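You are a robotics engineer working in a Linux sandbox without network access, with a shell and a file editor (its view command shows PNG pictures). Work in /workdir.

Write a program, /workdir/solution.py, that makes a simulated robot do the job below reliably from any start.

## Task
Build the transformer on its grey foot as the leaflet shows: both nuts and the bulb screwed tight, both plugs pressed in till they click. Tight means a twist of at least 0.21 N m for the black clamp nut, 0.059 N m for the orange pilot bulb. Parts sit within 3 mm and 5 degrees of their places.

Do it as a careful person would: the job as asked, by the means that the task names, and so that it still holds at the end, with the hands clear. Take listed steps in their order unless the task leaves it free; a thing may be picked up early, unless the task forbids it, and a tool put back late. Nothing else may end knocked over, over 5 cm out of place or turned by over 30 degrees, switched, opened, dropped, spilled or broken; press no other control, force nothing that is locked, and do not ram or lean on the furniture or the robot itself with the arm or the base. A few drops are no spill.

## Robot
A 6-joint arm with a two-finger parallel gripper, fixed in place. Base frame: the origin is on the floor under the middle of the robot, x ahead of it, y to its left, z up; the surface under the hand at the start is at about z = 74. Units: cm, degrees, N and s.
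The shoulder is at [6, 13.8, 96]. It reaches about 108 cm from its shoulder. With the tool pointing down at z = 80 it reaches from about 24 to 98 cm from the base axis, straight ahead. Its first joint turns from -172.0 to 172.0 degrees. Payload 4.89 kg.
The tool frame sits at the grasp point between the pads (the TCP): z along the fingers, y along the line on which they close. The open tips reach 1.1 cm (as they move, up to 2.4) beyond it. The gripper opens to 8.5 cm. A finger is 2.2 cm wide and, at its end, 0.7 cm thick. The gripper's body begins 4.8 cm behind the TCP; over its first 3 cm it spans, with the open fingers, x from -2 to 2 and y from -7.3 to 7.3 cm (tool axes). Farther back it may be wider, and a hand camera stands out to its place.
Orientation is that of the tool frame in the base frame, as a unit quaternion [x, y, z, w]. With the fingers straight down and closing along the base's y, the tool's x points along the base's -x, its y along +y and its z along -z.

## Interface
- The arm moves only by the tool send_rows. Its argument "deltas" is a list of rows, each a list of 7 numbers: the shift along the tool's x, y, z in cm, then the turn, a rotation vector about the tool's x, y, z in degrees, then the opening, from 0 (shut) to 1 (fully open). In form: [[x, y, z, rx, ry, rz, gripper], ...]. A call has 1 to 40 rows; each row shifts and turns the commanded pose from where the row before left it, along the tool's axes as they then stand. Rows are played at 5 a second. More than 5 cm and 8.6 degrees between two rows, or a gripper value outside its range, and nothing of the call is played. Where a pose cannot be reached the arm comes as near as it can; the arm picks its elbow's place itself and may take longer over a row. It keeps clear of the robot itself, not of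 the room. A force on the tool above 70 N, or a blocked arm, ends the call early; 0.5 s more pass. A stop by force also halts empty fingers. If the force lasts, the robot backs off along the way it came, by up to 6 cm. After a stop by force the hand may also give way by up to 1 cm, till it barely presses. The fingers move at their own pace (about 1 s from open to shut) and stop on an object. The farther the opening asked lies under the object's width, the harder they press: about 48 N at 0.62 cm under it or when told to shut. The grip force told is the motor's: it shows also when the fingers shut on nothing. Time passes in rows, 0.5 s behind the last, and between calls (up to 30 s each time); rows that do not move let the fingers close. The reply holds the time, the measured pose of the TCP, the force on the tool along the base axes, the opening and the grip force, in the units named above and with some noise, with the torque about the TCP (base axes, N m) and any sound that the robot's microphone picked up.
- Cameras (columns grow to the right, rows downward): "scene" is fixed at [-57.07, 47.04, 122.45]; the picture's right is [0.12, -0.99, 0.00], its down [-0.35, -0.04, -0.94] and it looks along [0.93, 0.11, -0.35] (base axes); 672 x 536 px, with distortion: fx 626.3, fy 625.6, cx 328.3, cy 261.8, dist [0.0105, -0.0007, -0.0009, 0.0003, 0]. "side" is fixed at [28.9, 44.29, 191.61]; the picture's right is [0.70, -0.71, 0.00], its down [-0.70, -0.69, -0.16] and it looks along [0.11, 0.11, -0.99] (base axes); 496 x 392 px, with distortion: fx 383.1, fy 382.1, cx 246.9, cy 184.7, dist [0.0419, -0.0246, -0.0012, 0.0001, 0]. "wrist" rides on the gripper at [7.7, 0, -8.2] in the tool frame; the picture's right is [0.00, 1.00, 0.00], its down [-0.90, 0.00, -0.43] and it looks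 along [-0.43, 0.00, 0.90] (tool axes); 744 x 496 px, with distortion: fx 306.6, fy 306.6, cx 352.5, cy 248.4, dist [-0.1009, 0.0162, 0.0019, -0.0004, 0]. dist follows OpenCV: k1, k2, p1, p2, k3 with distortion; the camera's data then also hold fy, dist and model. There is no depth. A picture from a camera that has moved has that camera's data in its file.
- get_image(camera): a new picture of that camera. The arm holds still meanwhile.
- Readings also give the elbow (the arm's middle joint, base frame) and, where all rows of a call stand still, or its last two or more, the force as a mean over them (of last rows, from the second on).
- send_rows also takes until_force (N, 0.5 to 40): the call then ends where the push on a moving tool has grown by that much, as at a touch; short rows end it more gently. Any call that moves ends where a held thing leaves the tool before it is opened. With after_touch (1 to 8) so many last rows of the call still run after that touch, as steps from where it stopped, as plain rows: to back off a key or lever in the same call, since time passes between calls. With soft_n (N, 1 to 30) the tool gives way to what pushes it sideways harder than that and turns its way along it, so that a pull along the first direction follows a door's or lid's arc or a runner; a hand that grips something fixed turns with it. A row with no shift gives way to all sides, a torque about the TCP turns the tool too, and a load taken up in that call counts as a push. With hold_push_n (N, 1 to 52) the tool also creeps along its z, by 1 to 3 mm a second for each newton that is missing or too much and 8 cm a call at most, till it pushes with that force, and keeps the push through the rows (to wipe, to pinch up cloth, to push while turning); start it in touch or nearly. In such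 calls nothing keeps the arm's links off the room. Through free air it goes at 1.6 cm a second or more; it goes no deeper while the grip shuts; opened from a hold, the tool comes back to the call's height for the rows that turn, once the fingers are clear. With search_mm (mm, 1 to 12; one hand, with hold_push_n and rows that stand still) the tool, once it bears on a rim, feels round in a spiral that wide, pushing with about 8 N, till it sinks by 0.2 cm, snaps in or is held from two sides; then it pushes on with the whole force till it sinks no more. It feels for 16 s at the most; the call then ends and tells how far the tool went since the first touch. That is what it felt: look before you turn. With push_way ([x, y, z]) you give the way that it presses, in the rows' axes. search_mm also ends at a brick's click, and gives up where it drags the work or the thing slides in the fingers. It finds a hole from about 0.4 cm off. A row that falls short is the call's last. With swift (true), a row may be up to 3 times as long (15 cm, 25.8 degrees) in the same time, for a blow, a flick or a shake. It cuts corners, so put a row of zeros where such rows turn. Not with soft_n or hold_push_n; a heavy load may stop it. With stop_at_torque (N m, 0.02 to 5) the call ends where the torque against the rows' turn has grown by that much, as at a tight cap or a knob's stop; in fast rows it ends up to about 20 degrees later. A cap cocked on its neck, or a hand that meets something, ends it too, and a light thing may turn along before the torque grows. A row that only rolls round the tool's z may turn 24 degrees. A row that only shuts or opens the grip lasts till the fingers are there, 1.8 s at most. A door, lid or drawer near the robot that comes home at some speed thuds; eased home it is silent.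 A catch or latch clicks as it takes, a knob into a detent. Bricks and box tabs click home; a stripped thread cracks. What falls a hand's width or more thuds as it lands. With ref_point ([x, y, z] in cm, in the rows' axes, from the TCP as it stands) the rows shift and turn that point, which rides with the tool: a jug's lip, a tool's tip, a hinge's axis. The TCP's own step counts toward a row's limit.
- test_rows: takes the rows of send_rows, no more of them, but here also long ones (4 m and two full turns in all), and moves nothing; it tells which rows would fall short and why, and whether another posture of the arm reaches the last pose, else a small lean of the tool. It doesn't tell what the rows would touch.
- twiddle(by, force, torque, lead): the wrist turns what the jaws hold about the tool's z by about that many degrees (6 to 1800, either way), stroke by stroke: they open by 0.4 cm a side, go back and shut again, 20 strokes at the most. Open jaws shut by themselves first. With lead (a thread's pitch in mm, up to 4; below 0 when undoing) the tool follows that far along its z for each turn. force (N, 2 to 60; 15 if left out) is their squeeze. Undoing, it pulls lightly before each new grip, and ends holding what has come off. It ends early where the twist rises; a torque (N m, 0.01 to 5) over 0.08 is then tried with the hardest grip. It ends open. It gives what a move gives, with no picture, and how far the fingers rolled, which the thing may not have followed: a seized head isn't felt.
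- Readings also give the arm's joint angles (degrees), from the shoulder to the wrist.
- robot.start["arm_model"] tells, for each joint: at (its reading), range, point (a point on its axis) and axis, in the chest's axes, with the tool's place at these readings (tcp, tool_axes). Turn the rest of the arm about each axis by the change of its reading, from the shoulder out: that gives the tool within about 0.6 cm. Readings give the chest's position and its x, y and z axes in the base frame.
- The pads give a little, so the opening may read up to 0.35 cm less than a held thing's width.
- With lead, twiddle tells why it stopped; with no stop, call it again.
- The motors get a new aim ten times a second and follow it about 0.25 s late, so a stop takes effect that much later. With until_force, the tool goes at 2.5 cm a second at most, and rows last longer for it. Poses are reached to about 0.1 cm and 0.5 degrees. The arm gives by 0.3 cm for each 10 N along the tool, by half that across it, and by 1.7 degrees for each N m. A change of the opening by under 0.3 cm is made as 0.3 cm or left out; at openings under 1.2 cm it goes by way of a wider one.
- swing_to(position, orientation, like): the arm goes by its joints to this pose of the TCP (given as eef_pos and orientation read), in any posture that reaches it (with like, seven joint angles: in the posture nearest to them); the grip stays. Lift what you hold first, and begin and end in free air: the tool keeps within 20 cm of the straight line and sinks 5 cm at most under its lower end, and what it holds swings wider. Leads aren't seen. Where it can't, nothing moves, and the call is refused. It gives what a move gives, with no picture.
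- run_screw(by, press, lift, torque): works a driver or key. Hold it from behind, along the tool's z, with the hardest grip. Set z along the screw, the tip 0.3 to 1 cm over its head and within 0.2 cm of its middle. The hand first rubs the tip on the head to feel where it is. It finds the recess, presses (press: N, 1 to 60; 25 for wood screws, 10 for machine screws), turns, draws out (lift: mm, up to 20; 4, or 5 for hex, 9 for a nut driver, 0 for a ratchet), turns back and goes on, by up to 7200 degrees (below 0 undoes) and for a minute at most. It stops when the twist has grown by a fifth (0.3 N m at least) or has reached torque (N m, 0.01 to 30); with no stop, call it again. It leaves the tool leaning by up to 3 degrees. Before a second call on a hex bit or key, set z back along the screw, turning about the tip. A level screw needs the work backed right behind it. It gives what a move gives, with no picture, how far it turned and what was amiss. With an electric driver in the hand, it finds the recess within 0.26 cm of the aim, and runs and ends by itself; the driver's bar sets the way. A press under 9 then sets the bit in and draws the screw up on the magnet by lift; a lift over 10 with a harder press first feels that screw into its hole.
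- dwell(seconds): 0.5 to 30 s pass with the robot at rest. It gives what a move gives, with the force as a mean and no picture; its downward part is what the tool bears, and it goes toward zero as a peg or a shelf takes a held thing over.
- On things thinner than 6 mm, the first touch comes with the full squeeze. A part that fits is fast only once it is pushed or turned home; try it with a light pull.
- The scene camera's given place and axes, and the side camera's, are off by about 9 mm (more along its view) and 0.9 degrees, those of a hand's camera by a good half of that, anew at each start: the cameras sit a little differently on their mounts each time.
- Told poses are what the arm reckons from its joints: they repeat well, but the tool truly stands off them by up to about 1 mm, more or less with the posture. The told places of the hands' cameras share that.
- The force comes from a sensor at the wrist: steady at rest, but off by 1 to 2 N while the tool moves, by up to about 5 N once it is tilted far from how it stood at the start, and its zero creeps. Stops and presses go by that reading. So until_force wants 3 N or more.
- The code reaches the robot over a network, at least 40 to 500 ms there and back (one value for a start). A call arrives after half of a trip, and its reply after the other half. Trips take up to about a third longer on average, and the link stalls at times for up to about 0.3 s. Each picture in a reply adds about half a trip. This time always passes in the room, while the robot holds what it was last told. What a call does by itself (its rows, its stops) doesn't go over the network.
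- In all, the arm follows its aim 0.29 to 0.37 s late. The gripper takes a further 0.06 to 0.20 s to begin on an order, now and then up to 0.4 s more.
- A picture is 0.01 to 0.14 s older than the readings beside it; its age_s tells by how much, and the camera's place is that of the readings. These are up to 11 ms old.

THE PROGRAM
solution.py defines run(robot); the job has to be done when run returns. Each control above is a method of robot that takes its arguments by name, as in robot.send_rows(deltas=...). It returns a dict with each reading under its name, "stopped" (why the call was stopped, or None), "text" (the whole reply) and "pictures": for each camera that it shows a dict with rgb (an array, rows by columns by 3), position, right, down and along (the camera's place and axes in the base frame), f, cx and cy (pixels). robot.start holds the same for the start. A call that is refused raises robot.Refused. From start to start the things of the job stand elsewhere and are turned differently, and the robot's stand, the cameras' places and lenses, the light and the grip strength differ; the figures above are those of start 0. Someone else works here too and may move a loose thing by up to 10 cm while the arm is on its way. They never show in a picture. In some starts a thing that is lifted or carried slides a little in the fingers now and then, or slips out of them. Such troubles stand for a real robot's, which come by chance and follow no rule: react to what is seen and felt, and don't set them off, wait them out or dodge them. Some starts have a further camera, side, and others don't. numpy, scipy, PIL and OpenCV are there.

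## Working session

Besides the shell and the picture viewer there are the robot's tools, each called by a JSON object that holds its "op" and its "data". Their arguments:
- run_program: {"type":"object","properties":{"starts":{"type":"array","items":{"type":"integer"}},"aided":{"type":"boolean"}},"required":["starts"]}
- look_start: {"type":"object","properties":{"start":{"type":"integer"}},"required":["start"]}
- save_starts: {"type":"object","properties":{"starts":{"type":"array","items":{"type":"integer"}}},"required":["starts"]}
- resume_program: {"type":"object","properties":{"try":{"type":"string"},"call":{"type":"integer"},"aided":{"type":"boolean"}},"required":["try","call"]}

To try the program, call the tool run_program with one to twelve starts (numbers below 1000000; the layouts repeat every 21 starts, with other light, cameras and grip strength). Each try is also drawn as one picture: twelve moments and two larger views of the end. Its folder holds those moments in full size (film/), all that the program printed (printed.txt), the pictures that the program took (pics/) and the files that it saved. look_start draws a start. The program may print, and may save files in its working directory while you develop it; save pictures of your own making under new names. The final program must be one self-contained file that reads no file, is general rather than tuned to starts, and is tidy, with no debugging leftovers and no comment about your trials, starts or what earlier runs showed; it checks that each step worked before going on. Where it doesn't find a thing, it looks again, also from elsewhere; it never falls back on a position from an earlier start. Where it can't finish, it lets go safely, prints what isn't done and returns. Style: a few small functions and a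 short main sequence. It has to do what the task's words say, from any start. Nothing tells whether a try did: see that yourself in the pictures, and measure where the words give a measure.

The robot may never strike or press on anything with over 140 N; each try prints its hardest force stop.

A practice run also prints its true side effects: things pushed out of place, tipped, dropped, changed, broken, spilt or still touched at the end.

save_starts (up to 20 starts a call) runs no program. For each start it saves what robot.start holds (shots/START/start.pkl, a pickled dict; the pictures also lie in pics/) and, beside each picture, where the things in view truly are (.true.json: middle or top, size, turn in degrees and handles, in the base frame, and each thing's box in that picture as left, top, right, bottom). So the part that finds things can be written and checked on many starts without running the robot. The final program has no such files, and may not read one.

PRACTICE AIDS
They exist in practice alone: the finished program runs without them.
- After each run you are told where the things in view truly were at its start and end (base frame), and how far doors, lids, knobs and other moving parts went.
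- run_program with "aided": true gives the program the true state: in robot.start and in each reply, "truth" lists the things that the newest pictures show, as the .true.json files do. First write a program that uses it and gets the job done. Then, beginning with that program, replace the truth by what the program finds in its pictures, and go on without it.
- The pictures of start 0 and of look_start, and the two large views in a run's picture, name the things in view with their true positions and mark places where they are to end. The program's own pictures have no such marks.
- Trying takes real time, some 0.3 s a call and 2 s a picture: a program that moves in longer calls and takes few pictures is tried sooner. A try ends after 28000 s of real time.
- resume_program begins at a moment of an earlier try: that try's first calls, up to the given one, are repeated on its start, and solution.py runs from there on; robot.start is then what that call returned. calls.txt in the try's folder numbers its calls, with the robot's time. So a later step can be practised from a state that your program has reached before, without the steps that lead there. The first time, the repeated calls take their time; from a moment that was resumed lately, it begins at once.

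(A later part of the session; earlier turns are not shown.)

View /workdir/v/a.png

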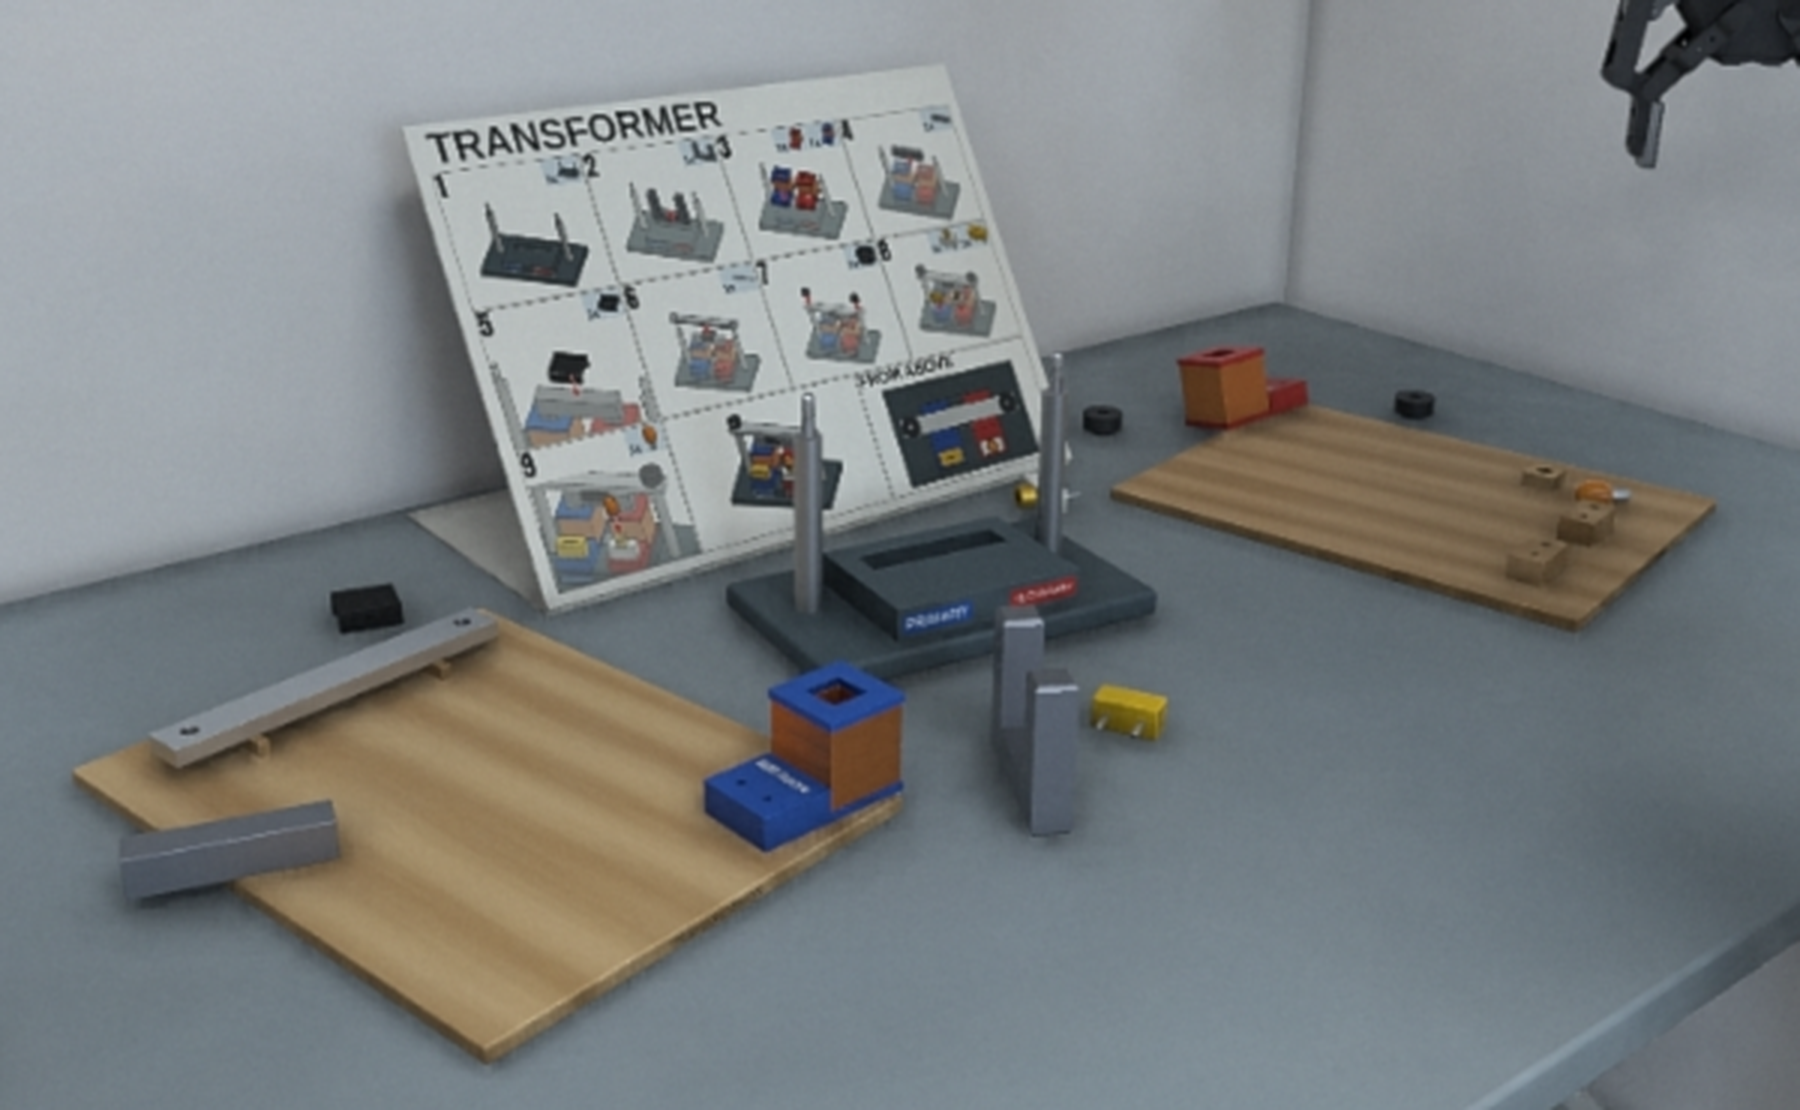

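```bash
cd /workdir; cat > truth.py <<'E'
import json,glob,sys
def truth(s):
    T={}
    for c in ['scene','side','wrist']:
        try: d=json.load(open(f'shots/{s}/pics/000_{c}.true.json'))
        except: continue
        for t in d['things']:
            T[(t['name'],tuple(t['centre']))]=t
    return sorted(T.values(),key=lambda t:t['name'])
if __name__=='__main__':
  for s in sys.argv[1:]:
    print('==',s)
    for t in truth(s):
        print('  ',t['name'][:22].ljust(22),t['centre'],t['size'],t['yaw'],t['tilt'],t['foot_top_z'],{k:v for k,v in t.items() if k not in('name','centre','size','yaw','tilt','foot_top_z','box')} or '')
E
python3 truth.py $(seq 0 19)
```

```text
== 0
   black clamp nut        [83.5, 24.4, 74.8] [3.0, 3.0, 1.6] 83.0 0 [74.0, 75.6] 
   black clamp nut        [76.1, 48.0, 74.8] [3.0, 3.0, 1.6] -61.0 0 [74.0, 75.6] 
   blue coil              [19.1, 61.0, 77.5] [4.6, 8.4, 5.2] -131.0 0 [74.9, 80.1] 
   clamp bar              [25.1, 86.7, 76.2] [19.4, 2.4, 1.0] -33.0 0 [75.7, 76.7] 
   iron core              [23.5, 50.5, 77.9] [9.0, 2.0, 7.8] 16.0 0 [74.0, 81.8] 
   iron yoke              [9.8, 85.1, 75.9] [9.0, 2.0, 2.0] -60.0 0 [74.9, 76.9] 
   orange pilot bulb      [63.7, 15.1, 75.8] [1.8, 1.8, 3.6] -14.0 90 [74.9, 76.7] 
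   red coil               [80.1, 37.7, 77.3] [4.6, 8.4, 5.2] 42.0 13 [74.0, 80.5] 
   right transformer part [64.4, 27.1, 75.2] [25.0, 32.0, 2.5] -32.0 0 [74.0, 76.5] 
   rubber saddle          [36.9, 89.8, 74.7] [3.6, 3.2, 1.4] -58.0 0 [74.0, 75.4] 
   transformer foot       [42.7, 56.8, 81.3] [22.0, 13.0, 14.6] -53.0 0 [74.0, 88.6] 
   white bulb holder      [60.7, 51.5, 74.9] [3.6, 1.8, 4.2] -153.0 90 [74.0, 75.8] 
   yellow link plug       [29.6, 46.0, 74.9] [3.6, 1.8, 3.2] 73.0 90 [74.0, 75.8] 
== 1
   black clamp nut        [47.8, -55.1, 75.7] [3.0, 3.0, 1.6] 154.0 0 [74.9, 76.5] 
   black clamp nut        [75.7, -40.0, 75.7] [3.0, 3.0, 1.6] -83.0 0 [74.9, 76.5] 
   blue coil              [58.5, 18.7, 77.5] [4.6, 8.4, 5.2] -118.0 0 [74.9, 80.1] 
   clamp bar              [74.0, 31.4, 76.2] [19.4, 2.4, 1.0] -75.0 0 [75.7, 76.7] 
   iron core              [86.0, 20.7, 77.9] [9.0, 2.0, 7.8] -164.0 0 [74.0, 81.8] 
   iron yoke              [49.0, 20.3, 75.9] [9.0, 2.0, 2.0] -83.0 0 [74.9, 76.9] 
   left transformer parts [62.4, 28.3, 74.8] [25.0, 32.0, 1.7] -75.0 0 [74.0, 75.7] 
   orange pilot bulb      [61.3, -51.3, 75.8] [1.8, 1.8, 3.6] 129.0 90 [74.7, 76.9] 
   red coil               [53.5, -30.9, 77.5] [4.6, 8.4, 5.2] -27.0 12 [74.0, 81.0] 
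   rubber saddle          [43.5, 40.2, 74.7] [3.6, 3.2, 1.4] -67.0 0 [74.0, 75.4] 
   transformer foot       [64.6, -7.0, 81.3] [22.0, 13.0, 14.6] 104.0 0 [74.0, 88.6] 
   transformer leaflet    [88.1, -8.0, 87.3] [42.0, 19.3, 26.5] -90.0 0 [74.0, 100.5] 
   white bulb holder      [56.8, -60.6, 74.9] [3.6, 1.8, 4.2] -131.0 90 [74.0, 75.8] 
   yellow link plug       [71.4, -56.2, 74.9] [3.6, 1.8, 3.2] -82.0 90 [74.0, 75.8] 
== 2
   black clamp nut        [63.8, 15.5, 74.8] [3.0, 3.0, 1.6] -157.0 0 [74.0, 75.6] 
   black clamp nut        [109.2, 25.4, 74.8] [3.0, 3.0, 1.6] -169.0 0 [74.0, 75.6] 
   blue coil              [51.3, 16.9, 76.6] [4.6, 8.4, 5.2] 155.0 0 [74.0, 79.2] 
   clamp bar              [53.1, 55.5, 76.2] [19.4, 2.4, 1.0] -44.0 0 [75.7, 76.7] 
   iron core              [46.7, 33.3, 78.8] [9.0, 2.0, 7.8] 41.0 0 [74.9, 82.7] 
   iron yoke              [63.2, 41.5, 75.0] [9.0, 2.0, 2.0] -158.0 0 [74.0, 76.0] 
   left transformer parts [44.7, 46.9, 74.8] [25.0, 32.0, 1.7] -44.0 0 [74.0, 75.7] 
   orange pilot bulb      [87.2, -4.6, 75.8] [1.8, 1.8, 3.6] 36.0 90 [74.7, 76.9] 
   red coil               [86.3, -14.3, 77.3] [4.6, 8.4, 5.2] -161.0 10 [74.0, 80.6] 
   rubber saddle          [28.4, 55.2, 74.7] [3.6, 3.2, 1.4] -26.0 0 [74.0, 75.4] 
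   transformer foot       [73.4, 28.5, 81.3] [22.0, 13.0, 14.6] -32.0 0 [74.0, 88.6] 
   white bulb holder      [82.8, 2.2, 75.1] [3.6, 1.8, 4.2] 66.0 71 [73.5, 76.6] 
   yellow link plug       [64.2, 0.7, 74.9] [3.6, 1.8, 3.2] -108.0 90 [74.0, 75.8] 
== 3
   black clamp nut        [65.0, 64.7, 75.7] [3.0, 3.0, 1.6] 102.0 0 [74.9, 76.5] 
   black clamp nut        [83.0, 49.7, 75.7] [3.0, 3.0, 1.6] -10.0 0 [74.9, 76.5] 
   blue coil              [8.5, 83.0, 76.6] [4.6, 8.4, 5.2] -48.0 0 [74.0, 79.2] 
   clamp bar              [3.1, 68.9, 76.2] [19.4, 2.4, 1.0] 18.0 0 [75.7, 76.7] 
   iron core              [10.2, 42.6, 78.8] [9.0, 2.0, 7.8] -21.0 0 [74.9, 82.7] 
   iron yoke              [16.0, 66.5, 75.9] [9.0, 2.0, 2.0] -78.0 0 [74.9, 76.9] 
   left transformer parts [6.9, 57.5, 74.8] [25.0, 32.0, 1.7] 18.0 0 [74.0, 75.7] 
   orange pilot bulb      [76.3, 51.1, 75.8] [1.8, 1.8, 3.6] -75.0 90 [74.9, 76.7] 
   red coil               [57.5, 55.4, 77.5] [4.6, 8.4, 5.2] -117.0 0 [74.9, 80.1] 
   rubber saddle          [18.9, 58.4, 75.2] [3.6, 3.2, 1.4] -69.0 20 [74.0, 76.4] 
   transformer foot       [37.0, 57.7, 81.3] [22.0, 13.0, 14.6] 111.0 0 [74.0, 88.6] 
   white bulb holder      [74.8, 77.0, 74.9] [3.6, 1.8, 4.2] 126.0 90 [74.0, 75.8] 
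   yellow link plug       [60.5, 39.4, 75.0] [3.6, 1.8, 3.2] 8.0 95 [74.0, 76.1] 
== 4
   black clamp nut        [49.7, 44.7, 74.8] [3.0, 3.0, 1.6] 156.0 0 [74.0, 75.6] 
   black clamp nut        [64.4, 61.6, 74.8] [3.0, 3.0, 1.6] 54.0 0 [74.0, 75.6] 
   blue coil              [27.5, 57.8, 77.1] [4.6, 8.4, 5.2] -165.0 11 [74.0, 80.2] 
   clamp bar              [10.5, 70.5, 76.2] [19.4, 2.4, 1.0] 9.0 0 [75.7, 76.7] 
   iron core              [15.4, 44.5, 78.8] [9.0, 2.0, 7.8] 119.0 0 [74.9, 82.7] 
   iron yoke              [3.7, 51.8, 75.9] [9.0, 2.0, 2.0] 158.0 0 [74.9, 76.9] 
   orange pilot bulb      [70.6, 54.4, 75.8] [1.8, 1.8, 3.6] 72.0 90 [74.9, 76.7] 
   red coil               [84.9, 66.9, 77.5] [4.6, 8.4, 5.2] -153.0 0 [74.9, 80.1] 
   rubber saddle          [34.4, 40.7, 74.7] [3.6, 3.2, 1.4] -115.0 0 [74.0, 75.4] 
   transformer foot       [48.0, 57.8, 81.3] [22.0, 13.0, 14.6] 0.0 0 [74.0, 88.6] 
   white bulb holder      [94.5, 56.0, 75.8] [3.6, 1.8, 4.2] 158.0 90 [74.9, 76.7] 
   yellow link plug       [65.5, 52.8, 74.9] [3.6, 1.8, 3.2] 95.0 90 [74.0, 75.8] 
== 5
   black clamp nut        [76.8, -34.2, 74.8] [3.0, 3.0, 1.6] -87.0 0 [74.0, 75.6] 
   black clamp nut        [77.6, -9.9, 75.7] [3.0, 3.0, 1.6] 58.0 0 [74.9, 76.5] 
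   blue coil              [48.6, 25.9, 76.6] [4.6, 8.4, 5.2] -166.0 0 [74.0, 79.2] 
   clamp bar              [78.2, 49.8, 76.2] [19.4, 2.4, 1.0] -87.0 0 [75.7, 76.7] 
   iron core              [64.8, 36.9, 78.8] [9.0, 2.0, 7.8] -31.0 0 [74.9, 82.7] 
   iron yoke              [47.4, 56.9, 75.5] [9.0, 2.0, 2.0] -123.0 9 [74.0, 77.1] 
   orange pilot bulb      [66.3, -34.7, 74.9] [1.8, 1.8, 3.6] 66.0 90 [74.0, 75.8] 
   red coil               [91.0, -13.8, 76.6] [4.6, 8.4, 5.2] 171.0 0 [74.0, 79.2] 
   right transformer part [66.6, -19.6, 75.2] [25.0, 32.0, 2.5] -82.0 0 [74.0, 76.5] 
   rubber saddle          [59.3, 63.2, 75.2] [3.6, 3.2, 1.4] 152.0 20 [74.0, 76.4] 
   transformer foot       [71.9, 18.0, 81.3] [22.0, 13.0, 14.6] 74.0 0 [74.0, 88.6] 
   white bulb holder      [54.4, 11.3, 74.9] [3.6, 1.8, 4.2] -27.0 90 [74.0, 75.8] 
   yellow link plug       [55.8, 19.0, 74.9] [3.6, 1.8, 3.2] 59.0 90 [74.0, 75.8] 
== 6
   black clamp nut        [68.8, 58.7, 75.7] [3.0, 3.0, 1.6] -39.0 0 [74.9, 76.5] 
   black clamp nut        [94.2, 54.4, 75.7] [3.0, 3.0, 1.6] 81.0 0 [74.9, 76.5] 
   blue coil              [-4.0, 40.0, 77.2] [4.6, 8.4, 5.2] -30.0 8 [74.0, 80.4] 
   clamp bar              [4.3, 71.1, 76.2] [19.4, 2.4, 1.0] 10.0 0 [75.7, 76.7] 
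   iron core              [29.6, 42.4, 77.9] [9.0, 2.0, 7.8] -54.0 0 [74.0, 81.8] 
   iron yoke              [15.8, 55.4, 75.9] [9.0, 2.0, 2.0] -6.0 0 [74.9, 76.9] 
   left transformer parts [6.3, 59.2, 74.8] [25.0, 32.0, 1.7] 10.0 0 [74.0, 75.7] 
   orange pilot bulb      [56.8, 55.0, 74.9] [1.8, 1.8, 3.6] 153.0 90 [74.0, 75.8] 
   red coil               [54.3, 32.2, 76.6] [4.6, 8.4, 5.2] -29.0 0 [74.0, 79.2] 
   rubber saddle          [17.2, 69.1, 75.2] [3.6, 3.2, 1.4] 80.0 20 [74.0, 76.4] 
   transformer foot       [40.1, 60.5, 81.3] [22.0, 13.0, 14.6] -3.0 0 [74.0, 88.6] 
   white bulb holder      [70.4, 50.3, 75.8] [3.6, 1.8, 4.2] 98.0 90 [74.9, 76.7] 
   yellow link plug       [45.3, 45.9, 74.9] [3.6, 1.8, 3.2] -171.0 90 [74.0, 75.8] 
== 7
   black clamp nut        [82.1, 67.8, 75.7] [3.0, 3.0, 1.6] 64.0 0 [74.9, 76.5] 
   black clamp nut        [82.1, 35.8, 74.8] [3.0, 3.0, 1.6] 97.0 0 [74.0, 75.6] 
   blue coil              [11.1, 38.2, 77.5] [4.6, 8.4, 5.2] -124.0 0 [74.9, 80.1] 
   clamp bar              [3.2, 65.9, 76.2] [19.4, 2.4, 1.0] -2.0 0 [75.7, 76.7] 
   iron core              [-0.7, 32.5, 77.9] [9.0, 2.0, 7.8] 158.0 0 [74.0, 81.8] 
   iron yoke              [-6.1, 50.6, 75.9] [9.0, 2.0, 2.0] 37.0 0 [74.9, 76.9] 
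   left transformer parts [2.8, 53.9, 74.8] [25.0, 32.0, 1.7] -2.0 0 [74.0, 75.7] 
   orange pilot bulb      [84.8, 48.6, 75.8] [1.8, 1.8, 3.6] 165.0 90 [74.9, 76.7] 
   red coil               [66.9, 48.8, 77.5] [4.6, 8.4, 5.2] -9.0 0 [74.9, 80.1] 
   rubber saddle          [19.7, 68.9, 74.7] [3.6, 3.2, 1.4] 17.0 0 [74.0, 75.4] 
   transformer foot       [42.0, 58.8, 81.3] [22.0, 13.0, 14.6] 84.0 0 [74.0, 88.6] 
   white bulb holder      [64.1, 66.5, 75.8] [3.6, 1.8, 4.2] -136.0 90 [74.9, 76.7] 
   yellow link plug       [55.9, 38.1, 74.9] [3.6, 1.8, 3.2] 126.0 90 [74.0, 75.8] 
== 8
   black clamp nut        [66.8, -30.2, 75.7] [3.0, 3.0, 1.6] -28.0 0 [74.9, 76.5] 
   black clamp nut        [65.6, -47.1, 75.7] [3.0, 3.0, 1.6] 153.0 0 [74.9, 76.5] 
   blue coil              [36.8, 1.9, 76.6] [4.6, 8.4, 5.2] -76.0 0 [74.0, 79.2] 
   clamp bar              [69.9, 28.6, 76.2] [19.4, 2.4, 1.0] -79.0 0 [75.7, 76.7] 
   iron core              [52.2, -10.4, 77.9] [9.0, 2.0, 7.8] 83.0 0 [74.0, 81.8] 
   iron yoke              [67.0, 13.1, 75.4] [9.0, 2.0, 2.0] 178.0 30 [74.0, 76.7] 
   orange pilot bulb      [65.0, -59.8, 74.9] [1.8, 1.8, 3.6] 97.0 90 [74.0, 75.8] 
   red coil               [83.1, -38.6, 76.6] [4.6, 8.4, 5.2] -2.0 0 [74.0, 79.2] 
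   right transformer part [59.2, -43.8, 75.2] [25.0, 32.0, 2.5] -75.0 0 [74.0, 76.5] 
   rubber saddle          [38.7, 32.5, 75.2] [3.6, 3.2, 1.4] -180.0 16 [74.0, 76.3] 
   transformer foot       [64.4, -10.8, 81.3] [22.0, 13.0, 14.6] -93.0 0 [74.0, 88.6] 
   white bulb holder      [74.2, -47.0, 75.8] [3.6, 1.8, 4.2] -179.0 90 [74.9, 76.7] 
   yellow link plug       [43.3, -46.4, 75.8] [3.6, 1.8, 3.2] 69.0 90 [74.9, 76.7] 
== 9
   black clamp nut        [76.7, -42.3, 75.7] [3.0, 3.0, 1.6] -50.0 0 [74.9, 76.5] 
   black clamp nut        [58.0, -51.0, 75.1] [3.0, 3.0, 1.6] -130.0 35 [73.4, 76.9] 
   blue coil              [90.5, 28.7, 76.6] [4.6, 8.4, 5.2] 87.0 0 [74.0, 79.2] 
   clamp bar              [74.9, 22.3, 76.2] [19.4, 2.4, 1.0] -102.0 0 [75.7, 76.7] 
   iron core              [42.1, 10.2, 77.9] [9.0, 2.0, 7.8] 35.0 0 [74.0, 81.8] 
   iron yoke              [52.4, 25.8, 75.9] [9.0, 2.0, 2.0] -91.0 0 [74.9, 76.9] 
   orange pilot bulb      [62.2, -58.7, 74.9] [1.8, 1.8, 3.6] -174.0 90 [74.0, 75.8] 
   red coil               [84.8, -38.3, 76.6] [4.6, 8.4, 5.2] 54.0 0 [74.0, 79.2] 
   right transformer part [60.6, -36.8, 75.2] [25.0, 32.0, 2.5] -82.0 0 [74.0, 76.5] 
   rubber saddle          [64.7, 38.2, 75.2] [3.6, 3.2, 1.4] -31.0 20 [74.0, 76.4] 
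   transformer foot       [63.3, -7.0, 81.3] [22.0, 13.0, 14.6] -69.0 0 [74.0, 88.6] 
   white bulb holder      [72.1, -52.8, 74.9] [3.6, 1.8, 4.2] -148.0 90 [74.0, 75.8] 
   yellow link plug       [66.5, -26.7, 75.8] [3.6, 1.8, 3.2] 179.0 90 [74.9, 76.7] 
== 10
   black clamp nut        [80.1, -45.9, 74.8] [3.0, 3.0, 1.6] 97.0 0 [74.0, 75.6] 
   black clamp nut        [59.2, -57.2, 75.3] [3.0, 3.0, 1.6] -92.0 40 [73.6, 76.9] 
   blue coil              [58.8, 18.4, 77.5] [4.6, 8.4, 5.2] 163.0 0 [74.9, 80.1] 
   clamp bar              [73.7, 28.2, 76.2] [19.4, 2.4, 1.0] -94.0 0 [75.7, 76.7] 
   iron core              [66.8, 44.8, 77.9] [9.0, 2.0, 7.8] 177.0 0 [74.0, 81.8] 
   iron yoke              [51.2, 20.4, 75.9] [9.0, 2.0, 2.0] -100.0 0 [74.9, 76.9] 
   orange pilot bulb      [75.8, -28.3, 74.9] [1.8, 1.8, 3.6] 66.0 90 [73.8, 76.0] 
   red coil               [71.3, -51.0, 77.5] [4.6, 8.4, 5.2] 120.0 0 [74.9, 80.1] 
   rubber saddle          [46.6, 31.0, 75.6] [3.6, 3.2, 1.4] -171.0 0 [74.9, 76.3] 
   transformer foot       [63.2, -7.6, 81.3] [22.0, 13.0, 14.6] -63.0 0 [74.0, 88.6] 
   white bulb holder      [56.5, -49.0, 75.9] [3.6, 1.8, 4.2] 165.0 97 [74.8, 77.1] 
   yellow link plug       [43.4, -47.4, 74.9] [3.6, 1.8, 3.2] -28.0 90 [74.0, 75.8] 
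== 11
   black clamp nut        [81.7, 48.3, 75.7] [3.0, 3.0, 1.6] -16.0 0 [74.9, 76.5] 
   black clamp nut        [73.5, 60.7, 75.7] [3.0, 3.0, 1.6] -151.0 0 [74.9, 76.5] 
   blue coil              [-9.8, 39.3, 77.1] [4.6, 8.4, 5.2] 38.0 16 [74.0, 80.2] 
   clamp bar              [2.7, 69.6, 76.2] [19.4, 2.4, 1.0] -1.0 0 [75.7, 76.7] 
   iron core              [6.9, 45.2, 78.8] [9.0, 2.0, 7.8] -3.0 0 [74.9, 82.7] 
   iron yoke              [26.4, 37.1, 75.0] [9.0, 2.0, 2.0] 158.0 0 [74.0, 76.0] 
   left transformer parts [2.5, 57.6, 74.8] [25.0, 32.0, 1.7] -1.0 0 [74.0, 75.7] 
   orange pilot bulb      [74.2, 78.2, 74.9] [1.8, 1.8, 3.6] 77.0 90 [73.7, 76.1] 
   red coil               [63.5, 63.8, 77.5] [4.6, 8.4, 5.2] 116.0 0 [74.9, 80.1] 
   rubber saddle          [16.2, 54.1, 75.2] [3.6, 3.2, 1.4] 37.0 20 [74.0, 76.4] 
   transformer foot       [35.8, 57.5, 81.3] [22.0, 13.0, 14.6] -68.0 0 [74.0, 88.6] 
   white bulb holder      [69.9, 50.9, 75.8] [3.6, 1.8, 4.2] -151.0 90 [74.9, 76.7] 
   yellow link plug       [78.1, 46.5, 75.8] [3.6, 1.8, 3.2] 21.0 90 [74.9, 76.7] 
== 12
   black clamp nut        [57.6, 35.0, 74.8] [3.0, 3.0, 1.6] 115.0 0 [74.0, 75.6] 
   black clamp nut        [89.8, 45.8, 75.7] [3.0, 3.0, 1.6] -20.0 0 [74.9, 76.5] 
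   blue coil              [42.2, 35.6, 76.6] [4.6, 8.4, 5.2] -49.0 0 [74.0, 79.2] 
   clamp bar              [8.8, 69.7, 76.2] [19.4, 2.4, 1.0] 15.0 0 [75.7, 76.7] 
   iron core              [18.0, 43.7, 78.8] [9.0, 2.0, 7.8] -26.0 0 [74.9, 82.7] 
   iron yoke              [15.3, 86.1, 75.0] [9.0, 2.0, 2.0] 42.0 0 [74.0, 76.0] 
   orange pilot bulb      [68.0, 48.3, 74.9] [1.8, 1.8, 3.6] -110.0 90 [74.0, 75.8] 
   red coil               [67.4, 65.2, 77.5] [4.6, 8.4, 5.2] 8.0 0 [74.9, 80.1] 
   rubber saddle          [2.7, 56.8, 75.6] [3.6, 3.2, 1.4] -127.0 0 [74.9, 76.3] 
   transformer foot       [48.2, 58.0, 81.3] [22.0, 13.0, 14.6] -3.0 0 [74.0, 88.6] 
   white bulb holder      [72.0, 64.8, 75.8] [3.6, 1.8, 4.2] 17.0 90 [74.9, 76.7] 
   yellow link plug       [73.9, 40.0, 75.8] [3.6, 1.8, 3.2] -5.0 90 [74.9, 76.7] 
== 13
   black clamp nut        [74.7, 34.5, 75.7] [3.0, 3.0, 1.6] -106.0 0 [74.9, 76.5] 
   black clamp nut        [75.0, 41.8, 74.8] [3.0, 3.0, 1.6] -40.0 0 [74.0, 75.6] 
   blue coil              [19.2, 64.5, 77.5] [4.6, 8.4, 5.2] -89.0 0 [74.9, 80.1] 
   clamp bar              [42.2, 72.4, 76.2] [19.4, 2.4, 1.0] -45.0 0 [75.7, 76.7] 
   iron core              [50.6, 84.9, 77.9] [9.0, 2.0, 7.8] 94.0 0 [74.0, 81.8] 
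   iron yoke              [35.5, 45.3, 75.0] [9.0, 2.0, 2.0] -141.0 0 [74.0, 76.0] 
   left transformer parts [33.7, 63.9, 74.8] [25.0, 32.0, 1.7] -45.0 0 [74.0, 75.7] 
   orange pilot bulb      [92.0, 23.7, 75.8] [1.8, 1.8, 3.6] -111.0 90 [74.9, 76.7] 
   red coil               [54.6, 23.1, 76.6] [4.6, 8.4, 5.2] -21.0 0 [74.0, 79.2] 
   rubber saddle          [21.0, 51.4, 75.2] [3.6, 3.2, 1.4] -174.0 20 [74.0, 76.4] 
   transformer foot       [59.6, 45.5, 81.3] [22.0, 13.0, 14.6] -126.0 0 [74.0, 88.6] 
   transformer leaflet    [73.3, 65.6, 87.3] [42.0, 19.3, 26.5] -45.0 0 [74.0, 100.5] 
   white bulb holder      [85.0, 31.3, 75.8] [3.6, 1.8, 4.2] 136.0 90 [74.9, 76.7] 
   yellow link plug       [85.9, 8.7, 75.8] [3.6, 1.8, 3.2] -28.0 90 [74.9, 76.7] 
== 14
   black clamp nut        [32.2, -14.3, 74.8] [3.0, 3.0, 1.6] 75.0 0 [74.0, 75.6] 
   black clamp nut        [72.3, -30.7, 75.7] [3.0, 3.0, 1.6] 174.0 0 [74.9, 76.5] 
   blue coil              [71.2, 23.3, 77.2] [4.6, 8.4, 5.2] -121.0 10 [74.0, 80.5] 
   clamp bar              [78.0, 37.3, 76.2] [19.4, 2.4, 1.0] -91.0 0 [75.7, 76.7] 
   iron core              [69.7, 48.7, 78.8] [9.0, 2.0, 7.8] -60.0 0 [74.9, 82.7] 
   iron yoke              [54.4, 23.3, 75.5] [9.0, 2.0, 2.0] 155.0 11 [74.0, 77.0] 
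   orange pilot bulb      [72.2, -39.0, 75.8] [1.8, 1.8, 3.6] 102.0 90 [74.7, 76.9] 
   red coil               [90.0, -30.1, 76.6] [4.6, 8.4, 5.2] 79.0 0 [74.0, 79.2] 
   right transformer part [62.8, -30.1, 75.2] [25.0, 32.0, 2.5] -78.0 0 [74.0, 76.5] 
   rubber saddle          [57.7, 39.3, 75.6] [3.6, 3.2, 1.4] 6.0 0 [74.9, 76.3] 
   transformer foot       [63.0, 1.3, 81.3] [22.0, 13.0, 14.6] -95.0 0 [74.0, 88.6] 
   white bulb holder      [50.9, -44.9, 75.8] [3.6, 1.8, 4.2] -130.0 90 [74.9, 76.7] 
   yellow link plug       [45.0, -20.5, 75.0] [3.6, 1.8, 3.2] -158.0 95 [74.0, 76.1] 
== 15
   black clamp nut        [97.7, -19.9, 74.8] [3.0, 3.0, 1.6] -82.0 0 [74.0, 75.6] 
   black clamp nut        [56.2, -39.3, 75.7] [3.0, 3.0, 1.6] 106.0 0 [74.9, 76.5] 
   blue coil              [69.0, 48.4, 77.5] [4.6, 8.4, 5.2] -164.0 0 [74.9, 80.1] 
   clamp bar              [79.1, 42.7, 76.2] [19.4, 2.4, 1.0] -83.0 0 [75.7, 76.7] 
   iron core              [76.9, 23.9, 77.9] [9.0, 2.0, 7.8] -156.0 0 [74.0, 81.8] 
   iron yoke              [73.5, 59.0, 75.0] [9.0, 2.0, 2.0] 173.0 0 [74.0, 76.0] 
   orange pilot bulb      [45.6, -6.6, 74.9] [1.8, 1.8, 3.6] -81.0 90 [74.0, 75.8] 
   red coil               [53.3, 9.7, 76.6] [4.6, 8.4, 5.2] 179.0 0 [74.0, 79.2] 
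   right transformer part [69.0, -29.6, 75.2] [25.0, 32.0, 2.5] -95.0 0 [74.0, 76.5] 
   rubber saddle          [55.8, 26.6, 75.4] [3.6, 3.2, 1.4] -92.0 22 [74.0, 76.8] 
   transformer foot       [68.0, 8.2, 81.3] [22.0, 13.0, 14.6] -87.0 0 [74.0, 88.6] 
   white bulb holder      [60.0, -40.8, 75.8] [3.6, 1.8, 4.2] -126.0 90 [74.9, 76.7] 
   yellow link plug       [79.3, -33.4, 75.8] [3.6, 1.8, 3.2] 164.0 90 [74.9, 76.7] 
== 16
   black clamp nut        [63.1, 62.2, 75.0] [3.0, 3.0, 1.6] 47.0 14 [73.7, 76.3] 
   black clamp nut        [85.8, 67.3, 75.7] [3.0, 3.0, 1.6] -174.0 0 [74.9, 76.5] 
   blue coil              [18.0, 32.9, 76.6] [4.6, 8.4, 5.2] 76.0 0 [74.0, 79.2] 
   clamp bar              [8.2, 70.6, 76.2] [19.4, 2.4, 1.0] 7.0 0 [75.7, 76.7] 
   iron core              [-1.1, 57.1, 78.8] [9.0, 2.0, 7.8] 130.0 0 [74.9, 82.7] 
   iron yoke              [34.4, 37.7, 75.0] [9.0, 2.0, 2.0] 70.0 0 [74.0, 76.0] 
   orange pilot bulb      [59.2, 53.6, 74.9] [1.8, 1.8, 3.6] 118.0 90 [74.0, 75.8] 
   red coil               [96.3, 49.6, 76.6] [4.6, 8.4, 5.2] 70.0 0 [74.0, 79.2] 
   rubber saddle          [24.9, 63.7, 74.7] [3.6, 3.2, 1.4] -130.0 0 [74.0, 75.4] 
   transformer foot       [41.8, 58.9, 81.3] [22.0, 13.0, 14.6] -14.0 0 [74.0, 88.6] 
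   white bulb holder      [62.2, 57.4, 75.4] [3.6, 1.8, 4.2] -178.0 92 [74.0, 76.8] 
   yellow link plug       [66.6, 53.3, 75.8] [3.6, 1.8, 3.2] 23.0 90 [74.9, 76.7] 
== 17
   black clamp nut        [66.3, 84.5, 74.8] [3.0, 3.0, 1.6] 69.0 0 [74.0, 75.6] 
   black clamp nut        [79.9, 72.2, 75.0] [3.0, 3.0, 1.6] 19.0 15 [73.8, 76.2] 
   blue coil              [9.0, 84.8, 76.6] [4.6, 8.4, 5.2] -62.0 0 [74.0, 79.2] 
   clamp bar              [2.3, 68.8, 76.2] [19.4, 2.4, 1.0] 9.0 0 [75.7, 76.7] 
   iron core              [-14.5, 58.3, 75.0] [9.0, 2.0, 7.8] 124.0 90 [74.0, 76.0] 
   iron yoke              [13.6, 39.0, 75.5] [9.0, 2.0, 2.0] 113.0 7 [74.0, 77.1] 
   left transformer parts [4.1, 56.9, 74.8] [25.0, 32.0, 1.7] 9.0 0 [74.0, 75.7] 
   orange pilot bulb      [57.9, 65.8, 75.8] [1.8, 1.8, 3.6] 44.0 90 [74.7, 76.9] 
   red coil               [46.5, 37.9, 76.6] [4.6, 8.4, 5.2] 125.0 0 [74.0, 79.2] 
   rubber saddle          [-3.2, 58.2, 75.6] [3.6, 3.2, 1.4] -8.0 0 [74.9, 76.3] 
   transformer foot       [33.2, 58.6, 81.3] [22.0, 13.0, 14.6] 99.0 0 [74.0, 88.6] 
   transformer leaflet    [38.0, 83.1, 87.3] [42.0, 19.3, 26.5] 0.0 0 [74.0, 100.5] 
   white bulb holder      [49.7, 56.3, 74.9] [3.6, 1.8, 4.2] -111.0 90 [74.0, 75.8] 
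   yellow link plug       [60.5, 43.7, 75.8] [3.6, 1.8, 3.2] -173.0 90 [74.9, 76.7] 
== 18
   black clamp nut        [73.8, -39.1, 75.7] [3.0, 3.0, 1.6] 157.0 0 [74.9, 76.5] 
   black clamp nut        [68.1, -7.1, 74.8] [3.0, 3.0, 1.6] -12.0 0 [74.0, 75.6] 
   blue coil              [96.3, 40.0, 76.6] [4.6, 8.4, 5.2] 52.0 0 [74.0, 79.2] 
   clamp bar              [73.2, 47.5, 76.2] [19.4, 2.4, 1.0] -59.0 0 [75.7, 76.7] 
   iron core              [56.6, 33.6, 78.8] [9.0, 2.0, 7.8] -51.0 0 [74.9, 82.7] 
   iron yoke              [57.0, 44.9, 75.9] [9.0, 2.0, 2.0] -144.0 0 [74.9, 76.9] 
   left transformer parts [62.9, 41.3, 74.8] [25.0, 32.0, 1.7] -59.0 0 [74.0, 75.7] 
   orange pilot bulb      [60.6, -28.6, 75.8] [1.8, 1.8, 3.6] -86.0 90 [74.7, 76.9] 
   red coil               [48.9, -40.8, 77.2] [4.6, 8.4, 5.2] -79.0 8 [74.0, 80.4] 
   rubber saddle          [41.7, 13.1, 74.7] [3.6, 3.2, 1.4] -168.0 0 [74.0, 75.4] 
   transformer foot       [70.4, 11.0, 81.3] [22.0, 13.0, 14.6] -176.0 0 [74.0, 88.6] 
   transformer leaflet    [93.1, 7.0, 87.3] [42.0, 19.3, 26.5] -90.0 0 [74.0, 100.5] 
   white bulb holder      [75.5, -13.8, 74.9] [3.6, 1.8, 4.2] 104.0 90 [74.0, 75.8] 
   yellow link plug       [77.8, -44.8, 74.9] [3.6, 1.8, 3.2] 161.0 90 [74.0, 75.8] 
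== 19
   black clamp nut        [19.8, -89.8, 74.8] [3.0, 3.0, 1.6] 20.0 0 [74.0, 75.6] 
   black clamp nut        [60.3, -58.3, 74.8] [3.0, 3.0, 1.6] -131.0 0 [74.0, 75.6] 
   blue coil              [44.2, -40.9, 76.6] [4.6, 8.4, 5.2] 120.0 0 [74.0, 79.2] 
   clamp bar              [85.2, -26.1, 76.2] [19.4, 2.4, 1.0] -110.0 0 [75.7, 76.7] 
   iron core              [59.7, -29.3, 78.8] [9.0, 2.0, 7.8] -57.0 0 [74.9, 82.7] 
   iron yoke              [47.5, -20.8, 75.0] [9.0, 2.0, 2.0] 62.0 0 [74.0, 76.0] 
   orange pilot bulb      [29.1, -61.7, 75.8] [1.8, 1.8, 3.6] -70.0 90 [74.9, 76.7] 
   red coil               [19.3, -39.1, 76.6] [4.6, 8.4, 5.2] -119.0 0 [74.0, 79.2] 
   right transformer part [30.1, -72.6, 75.2] [25.0, 32.0, 2.5] -127.0 0 [74.0, 76.5] 
   rubber saddle          [80.8, -17.5, 75.6] [3.6, 3.2, 1.4] -13.0 0 [74.9, 76.3] 
   transformer foot       [52.9, -50.1, 81.3] [22.0, 13.0, 14.6] -135.0 0 [74.0, 88.6] 
   white bulb holder      [32.4, -45.2, 74.9] [3.6, 1.8, 4.2] -70.0 90 [74.0, 75.8] 
   yellow link plug       [28.1, -90.3, 74.9] [3.6, 1.8, 3.2] 14.0 90 [74.0, 75.8] 
```

```bash
cd /workdir; python3 -c "
from PIL import Image
for k in range(5):
    W=Image.new('RGB',(672*2,536*2))
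    for i in range(4):
        W.paste(Image.open(f'shots/{k*4+i}/pics/000_scene.png'),((i%2)*672,(i//2)*536))
    W.save(f'v/s{k}.png')
import pickle
for s in range(20):
    d=pickle.load(open(f'shots/{s}/start.pkl','rb'))
    print(s,d['eef_pos'],d['orientation'],d['chest position'],d['joint angles'],[ (c,d['pictures'][c]['rgb'].shape[:2],d['pictures'][c]['position'].round(0).tolist(),d['pictures'][c]['f']) for c in d['pictures']])
"
```

```text
0 [54.34, 13.51, 100.64] [-0.001, 1.0, 0.0, 0.001] [-0.0, -0.0, 96.01] [0.1, 2.2, 0.0, 108.2, 110.4, 90.0, 0.1] [('scene', (536, 672), [-57.0, 47.0, 122.0], 626.3), ('wrist', (496, 744), [47.0, 13.0, 109.0], 306.6), ('side', (392, 496), [29.0, 44.0, 192.0], 383.1)]
1 [60.61, 16.0, 107.48] [0.0, 1.0, 0.0, 0.0] [-0.0, 0.0, 96.0] [2.7, 9.0, 0.0, 90.3, 99.2, 90.0, 2.8] [('scene', (536, 672), [-8.0, 60.0, 120.0], 573.0), ('wrist', (496, 744), [53.0, 16.0, 116.0], 306.6), ('side', (392, 496), [34.0, -1.0, 190.0], 418.3)]
2 [34.85, 25.53, 107.39] [0.0, 1.0, 0.001, 0.001] [0.03, 0.0, 96.0] [21.1, -17.6, 0.0, 114.8, 97.4, 89.9, 21.1] [('scene', (536, 672), [-31.0, 40.0, 126.0], 600.6), ('wrist', (496, 744), [27.0, 26.0, 116.0], 306.6), ('side', (392, 496), [56.0, -7.0, 188.0], 365.3)]
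3 [-0.44, 56.27, 106.18] [0.0, 1.0, 0.0, 0.0] [-0.01, 0.01, 96.01] [82.9, 8.9, 0.0, 92.3, 101.2, 90.0, 82.9] [('scene', (536, 672), [-77.0, 13.0, 142.0], 732.7), ('wrist', (496, 744), [-8.0, 56.0, 114.0], 306.6), ('side', (392, 496), [52.0, 38.0, 188.0], 353.9)]
4 [48.91, 27.83, 108.56] [-0.001, 1.0, 0.0, 0.0] [-0.01, -0.02, 96.0] [17.8, 0.8, 0.0, 97.6, 98.4, 90.0, 17.7] [('scene', (536, 672), [-76.0, 15.0, 126.0], 732.7), ('wrist', (496, 744), [41.0, 28.0, 117.0], 306.6), ('side', (392, 496), [53.0, 27.0, 188.0], 490.4)]
5 [47.19, -3.69, 100.6] [0.0, 1.0, 0.0, 0.0] [-0.02, -0.01, 96.01] [-24.0, -10.6, 0.0, 119.9, 109.3, 90.0, -24.0] [('scene', (536, 672), [6.0, 93.0, 109.0], 651.3), ('wrist', (496, 744), [40.0, -4.0, 109.0], 306.6), ('side', (392, 496), [47.0, 10.0, 190.0], 470.4)]
6 [3.0, 61.87, 103.85] [0.0, 1.0, 0.0, 0.0] [0.01, -0.01, 96.0] [80.3, 16.7, 0.0, 86.0, 102.8, 90.0, 80.3] [('scene', (536, 672), [-50.0, 1.0, 121.0], 719.6), ('wrist', (496, 744), [-5.0, 62.0, 112.0], 306.6), ('side', (392, 496), [51.0, 33.0, 198.0], 402.2)]
7 [3.47, 53.8, 99.92] [0.001, 1.0, 0.0, -0.001] [0.0, 0.0, 96.0] [78.3, 7.5, 0.0, 103.4, 110.9, 89.9, 78.4] [('scene', (536, 672), [-54.0, 21.0, 114.0], 642.2), ('wrist', (496, 744), [-4.0, 54.0, 108.0], 306.6), ('side', (392, 496), [49.0, 23.0, 187.0], 422.7)]
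8 [39.21, -37.73, 109.75] [-0.001, 1.0, 0.0, 0.0] [0.01, -0.01, 95.98] [-64.1, -0.7, 0.0, 97.3, 96.7, 90.0, -64.2] [('scene', (536, 672), [3.0, 73.0, 114.0], 529.8), ('wrist', (496, 744), [31.0, -38.0, 118.0], 306.6), ('side', (392, 496), [41.0, -3.0, 192.0], 430.8)]
9 [46.19, -21.63, 109.78] [0.0, 1.0, -0.001, -0.001] [0.02, -0.0, 96.01] [-45.3, -7.2, 0.0, 103.3, 96.1, 90.1, -45.3] [('scene', (536, 672), [-0.0, 92.0, 144.0], 732.7), ('wrist', (496, 744), [39.0, -22.0, 118.0], 306.6), ('side', (392, 496), [-15.0, 81.0, 215.0], 550.2)]
10 [38.36, -19.73, 109.2] [0.0, 1.0, 0.001, -0.001] [-0.02, -0.01, 95.99] [-52.1, -18.7, 0.0, 112.8, 94.1, 90.0, -52.1] [('scene', (536, 672), [8.0, 83.0, 116.0], 684.6), ('wrist', (496, 744), [31.0, -20.0, 117.0], 306.6), ('side', (392, 496), [27.0, -9.0, 192.0], 426.9)]
11 [-5.33, 51.9, 108.54] [0.0, 1.0, 0.001, -0.001] [0.01, -0.01, 96.01] [87.7, 3.5, 0.0, 94.8, 98.4, 89.9, 87.6] [('scene', (536, 672), [-87.0, 8.0, 123.0], 732.7), ('wrist', (496, 744), [-13.0, 52.0, 117.0], 306.6), ('side', (392, 496), [45.0, 2.0, 215.0], 550.2)]
12 [53.1, 17.88, 103.5] [0.002, 1.0, 0.001, 0.0] [0.01, -0.01, 95.99] [5.3, 1.2, 0.0, 104.8, 105.9, 89.9, 5.5] [('scene', (536, 672), [-75.0, 30.0, 144.0], 732.7), ('wrist', (496, 744), [45.0, 18.0, 112.0], 306.6), ('side', (392, 496), [32.0, 16.0, 183.0], 434.7)]
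13 [38.87, 51.56, 108.25] [-0.001, 1.0, 0.0, 0.001] [-0.0, 0.01, 96.01] [44.9, 14.6, 0.0, 82.3, 97.0, 90.1, 44.7] [('scene', (536, 672), [-29.0, 79.0, 125.0], 552.8), ('wrist', (496, 744), [31.0, 52.0, 116.0], 306.6), ('side', (392, 496), [61.0, 1.0, 181.0], 340.5)]
14 [45.61, -20.16, 104.05] [0.0, 1.0, -0.001, 0.0] [0.0, -0.0, 96.0] [-44.5, -7.5, 0.0, 112.1, 104.6, 90.1, -44.4] [('scene', (536, 672), [14.0, 88.0, 109.0], 613.7), ('wrist', (496, 744), [38.0, -20.0, 112.0], 306.6), ('side', (392, 496), [49.0, 4.0, 190.0], 353.4)]
15 [47.71, -32.7, 109.15] [0.0, 1.0, 0.0, 0.0] [-0.01, -0.01, 95.99] [-52.7, 3.2, 0.0, 94.2, 97.4, 90.0, -52.7] [('scene', (536, 672), [9.0, 130.0, 115.0], 732.7), ('wrist', (496, 744), [40.0, -33.0, 117.0], 306.6), ('side', (392, 496), [37.0, 31.0, 187.0], 477.3)]
16 [40.24, 17.11, 103.69] [0.0, 1.0, 0.0, 0.0] [0.01, 0.01, 96.0] [6.1, -16.9, 0.0, 119.8, 102.9, 90.0, 6.1] [('scene', (536, 672), [-42.0, 10.0, 128.0], 732.7), ('wrist', (496, 744), [33.0, 17.0, 112.0], 306.6), ('side', (392, 496), [79.0, 18.0, 187.0], 365.6)]
17 [25.44, 49.05, 101.73] [0.001, 1.0, 0.0, 0.0] [0.0, -0.0, 96.0] [53.7, 5.2, 0.0, 103.2, 108.4, 90.0, 53.8] [('scene', (536, 672), [-60.0, 16.0, 120.0], 601.5), ('wrist', (496, 744), [18.0, 49.0, 110.0], 306.6), ('side', (392, 496), [25.0, 13.0, 223.0], 550.2)]
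18 [59.15, 13.93, 100.7] [0.001, 1.0, 0.0, -0.001] [0.02, -0.0, 96.01] [0.6, 8.6, 0.0, 100.9, 109.5, 90.0, 0.7] [('scene', (536, 672), [-18.0, 108.0, 136.0], 732.7), ('wrist', (496, 744), [52.0, 14.0, 109.0], 306.6), ('side', (392, 496), [45.0, -3.0, 194.0], 371.2)]
19 [30.5, -53.07, 101.61] [0.0, 1.0, 0.0, 0.0] [0.01, 0.0, 96.0] [-78.4, 12.9, 0.0, 94.4, 107.3, 90.0, -78.4] [('scene', (536, 672), [62.0, 98.0, 125.0], 732.7), ('wrist', (496, 744), [23.0, -53.0, 110.0], 306.6), ('side', (392, 496), [36.0, -16.0, 197.0], 482.4)]
```

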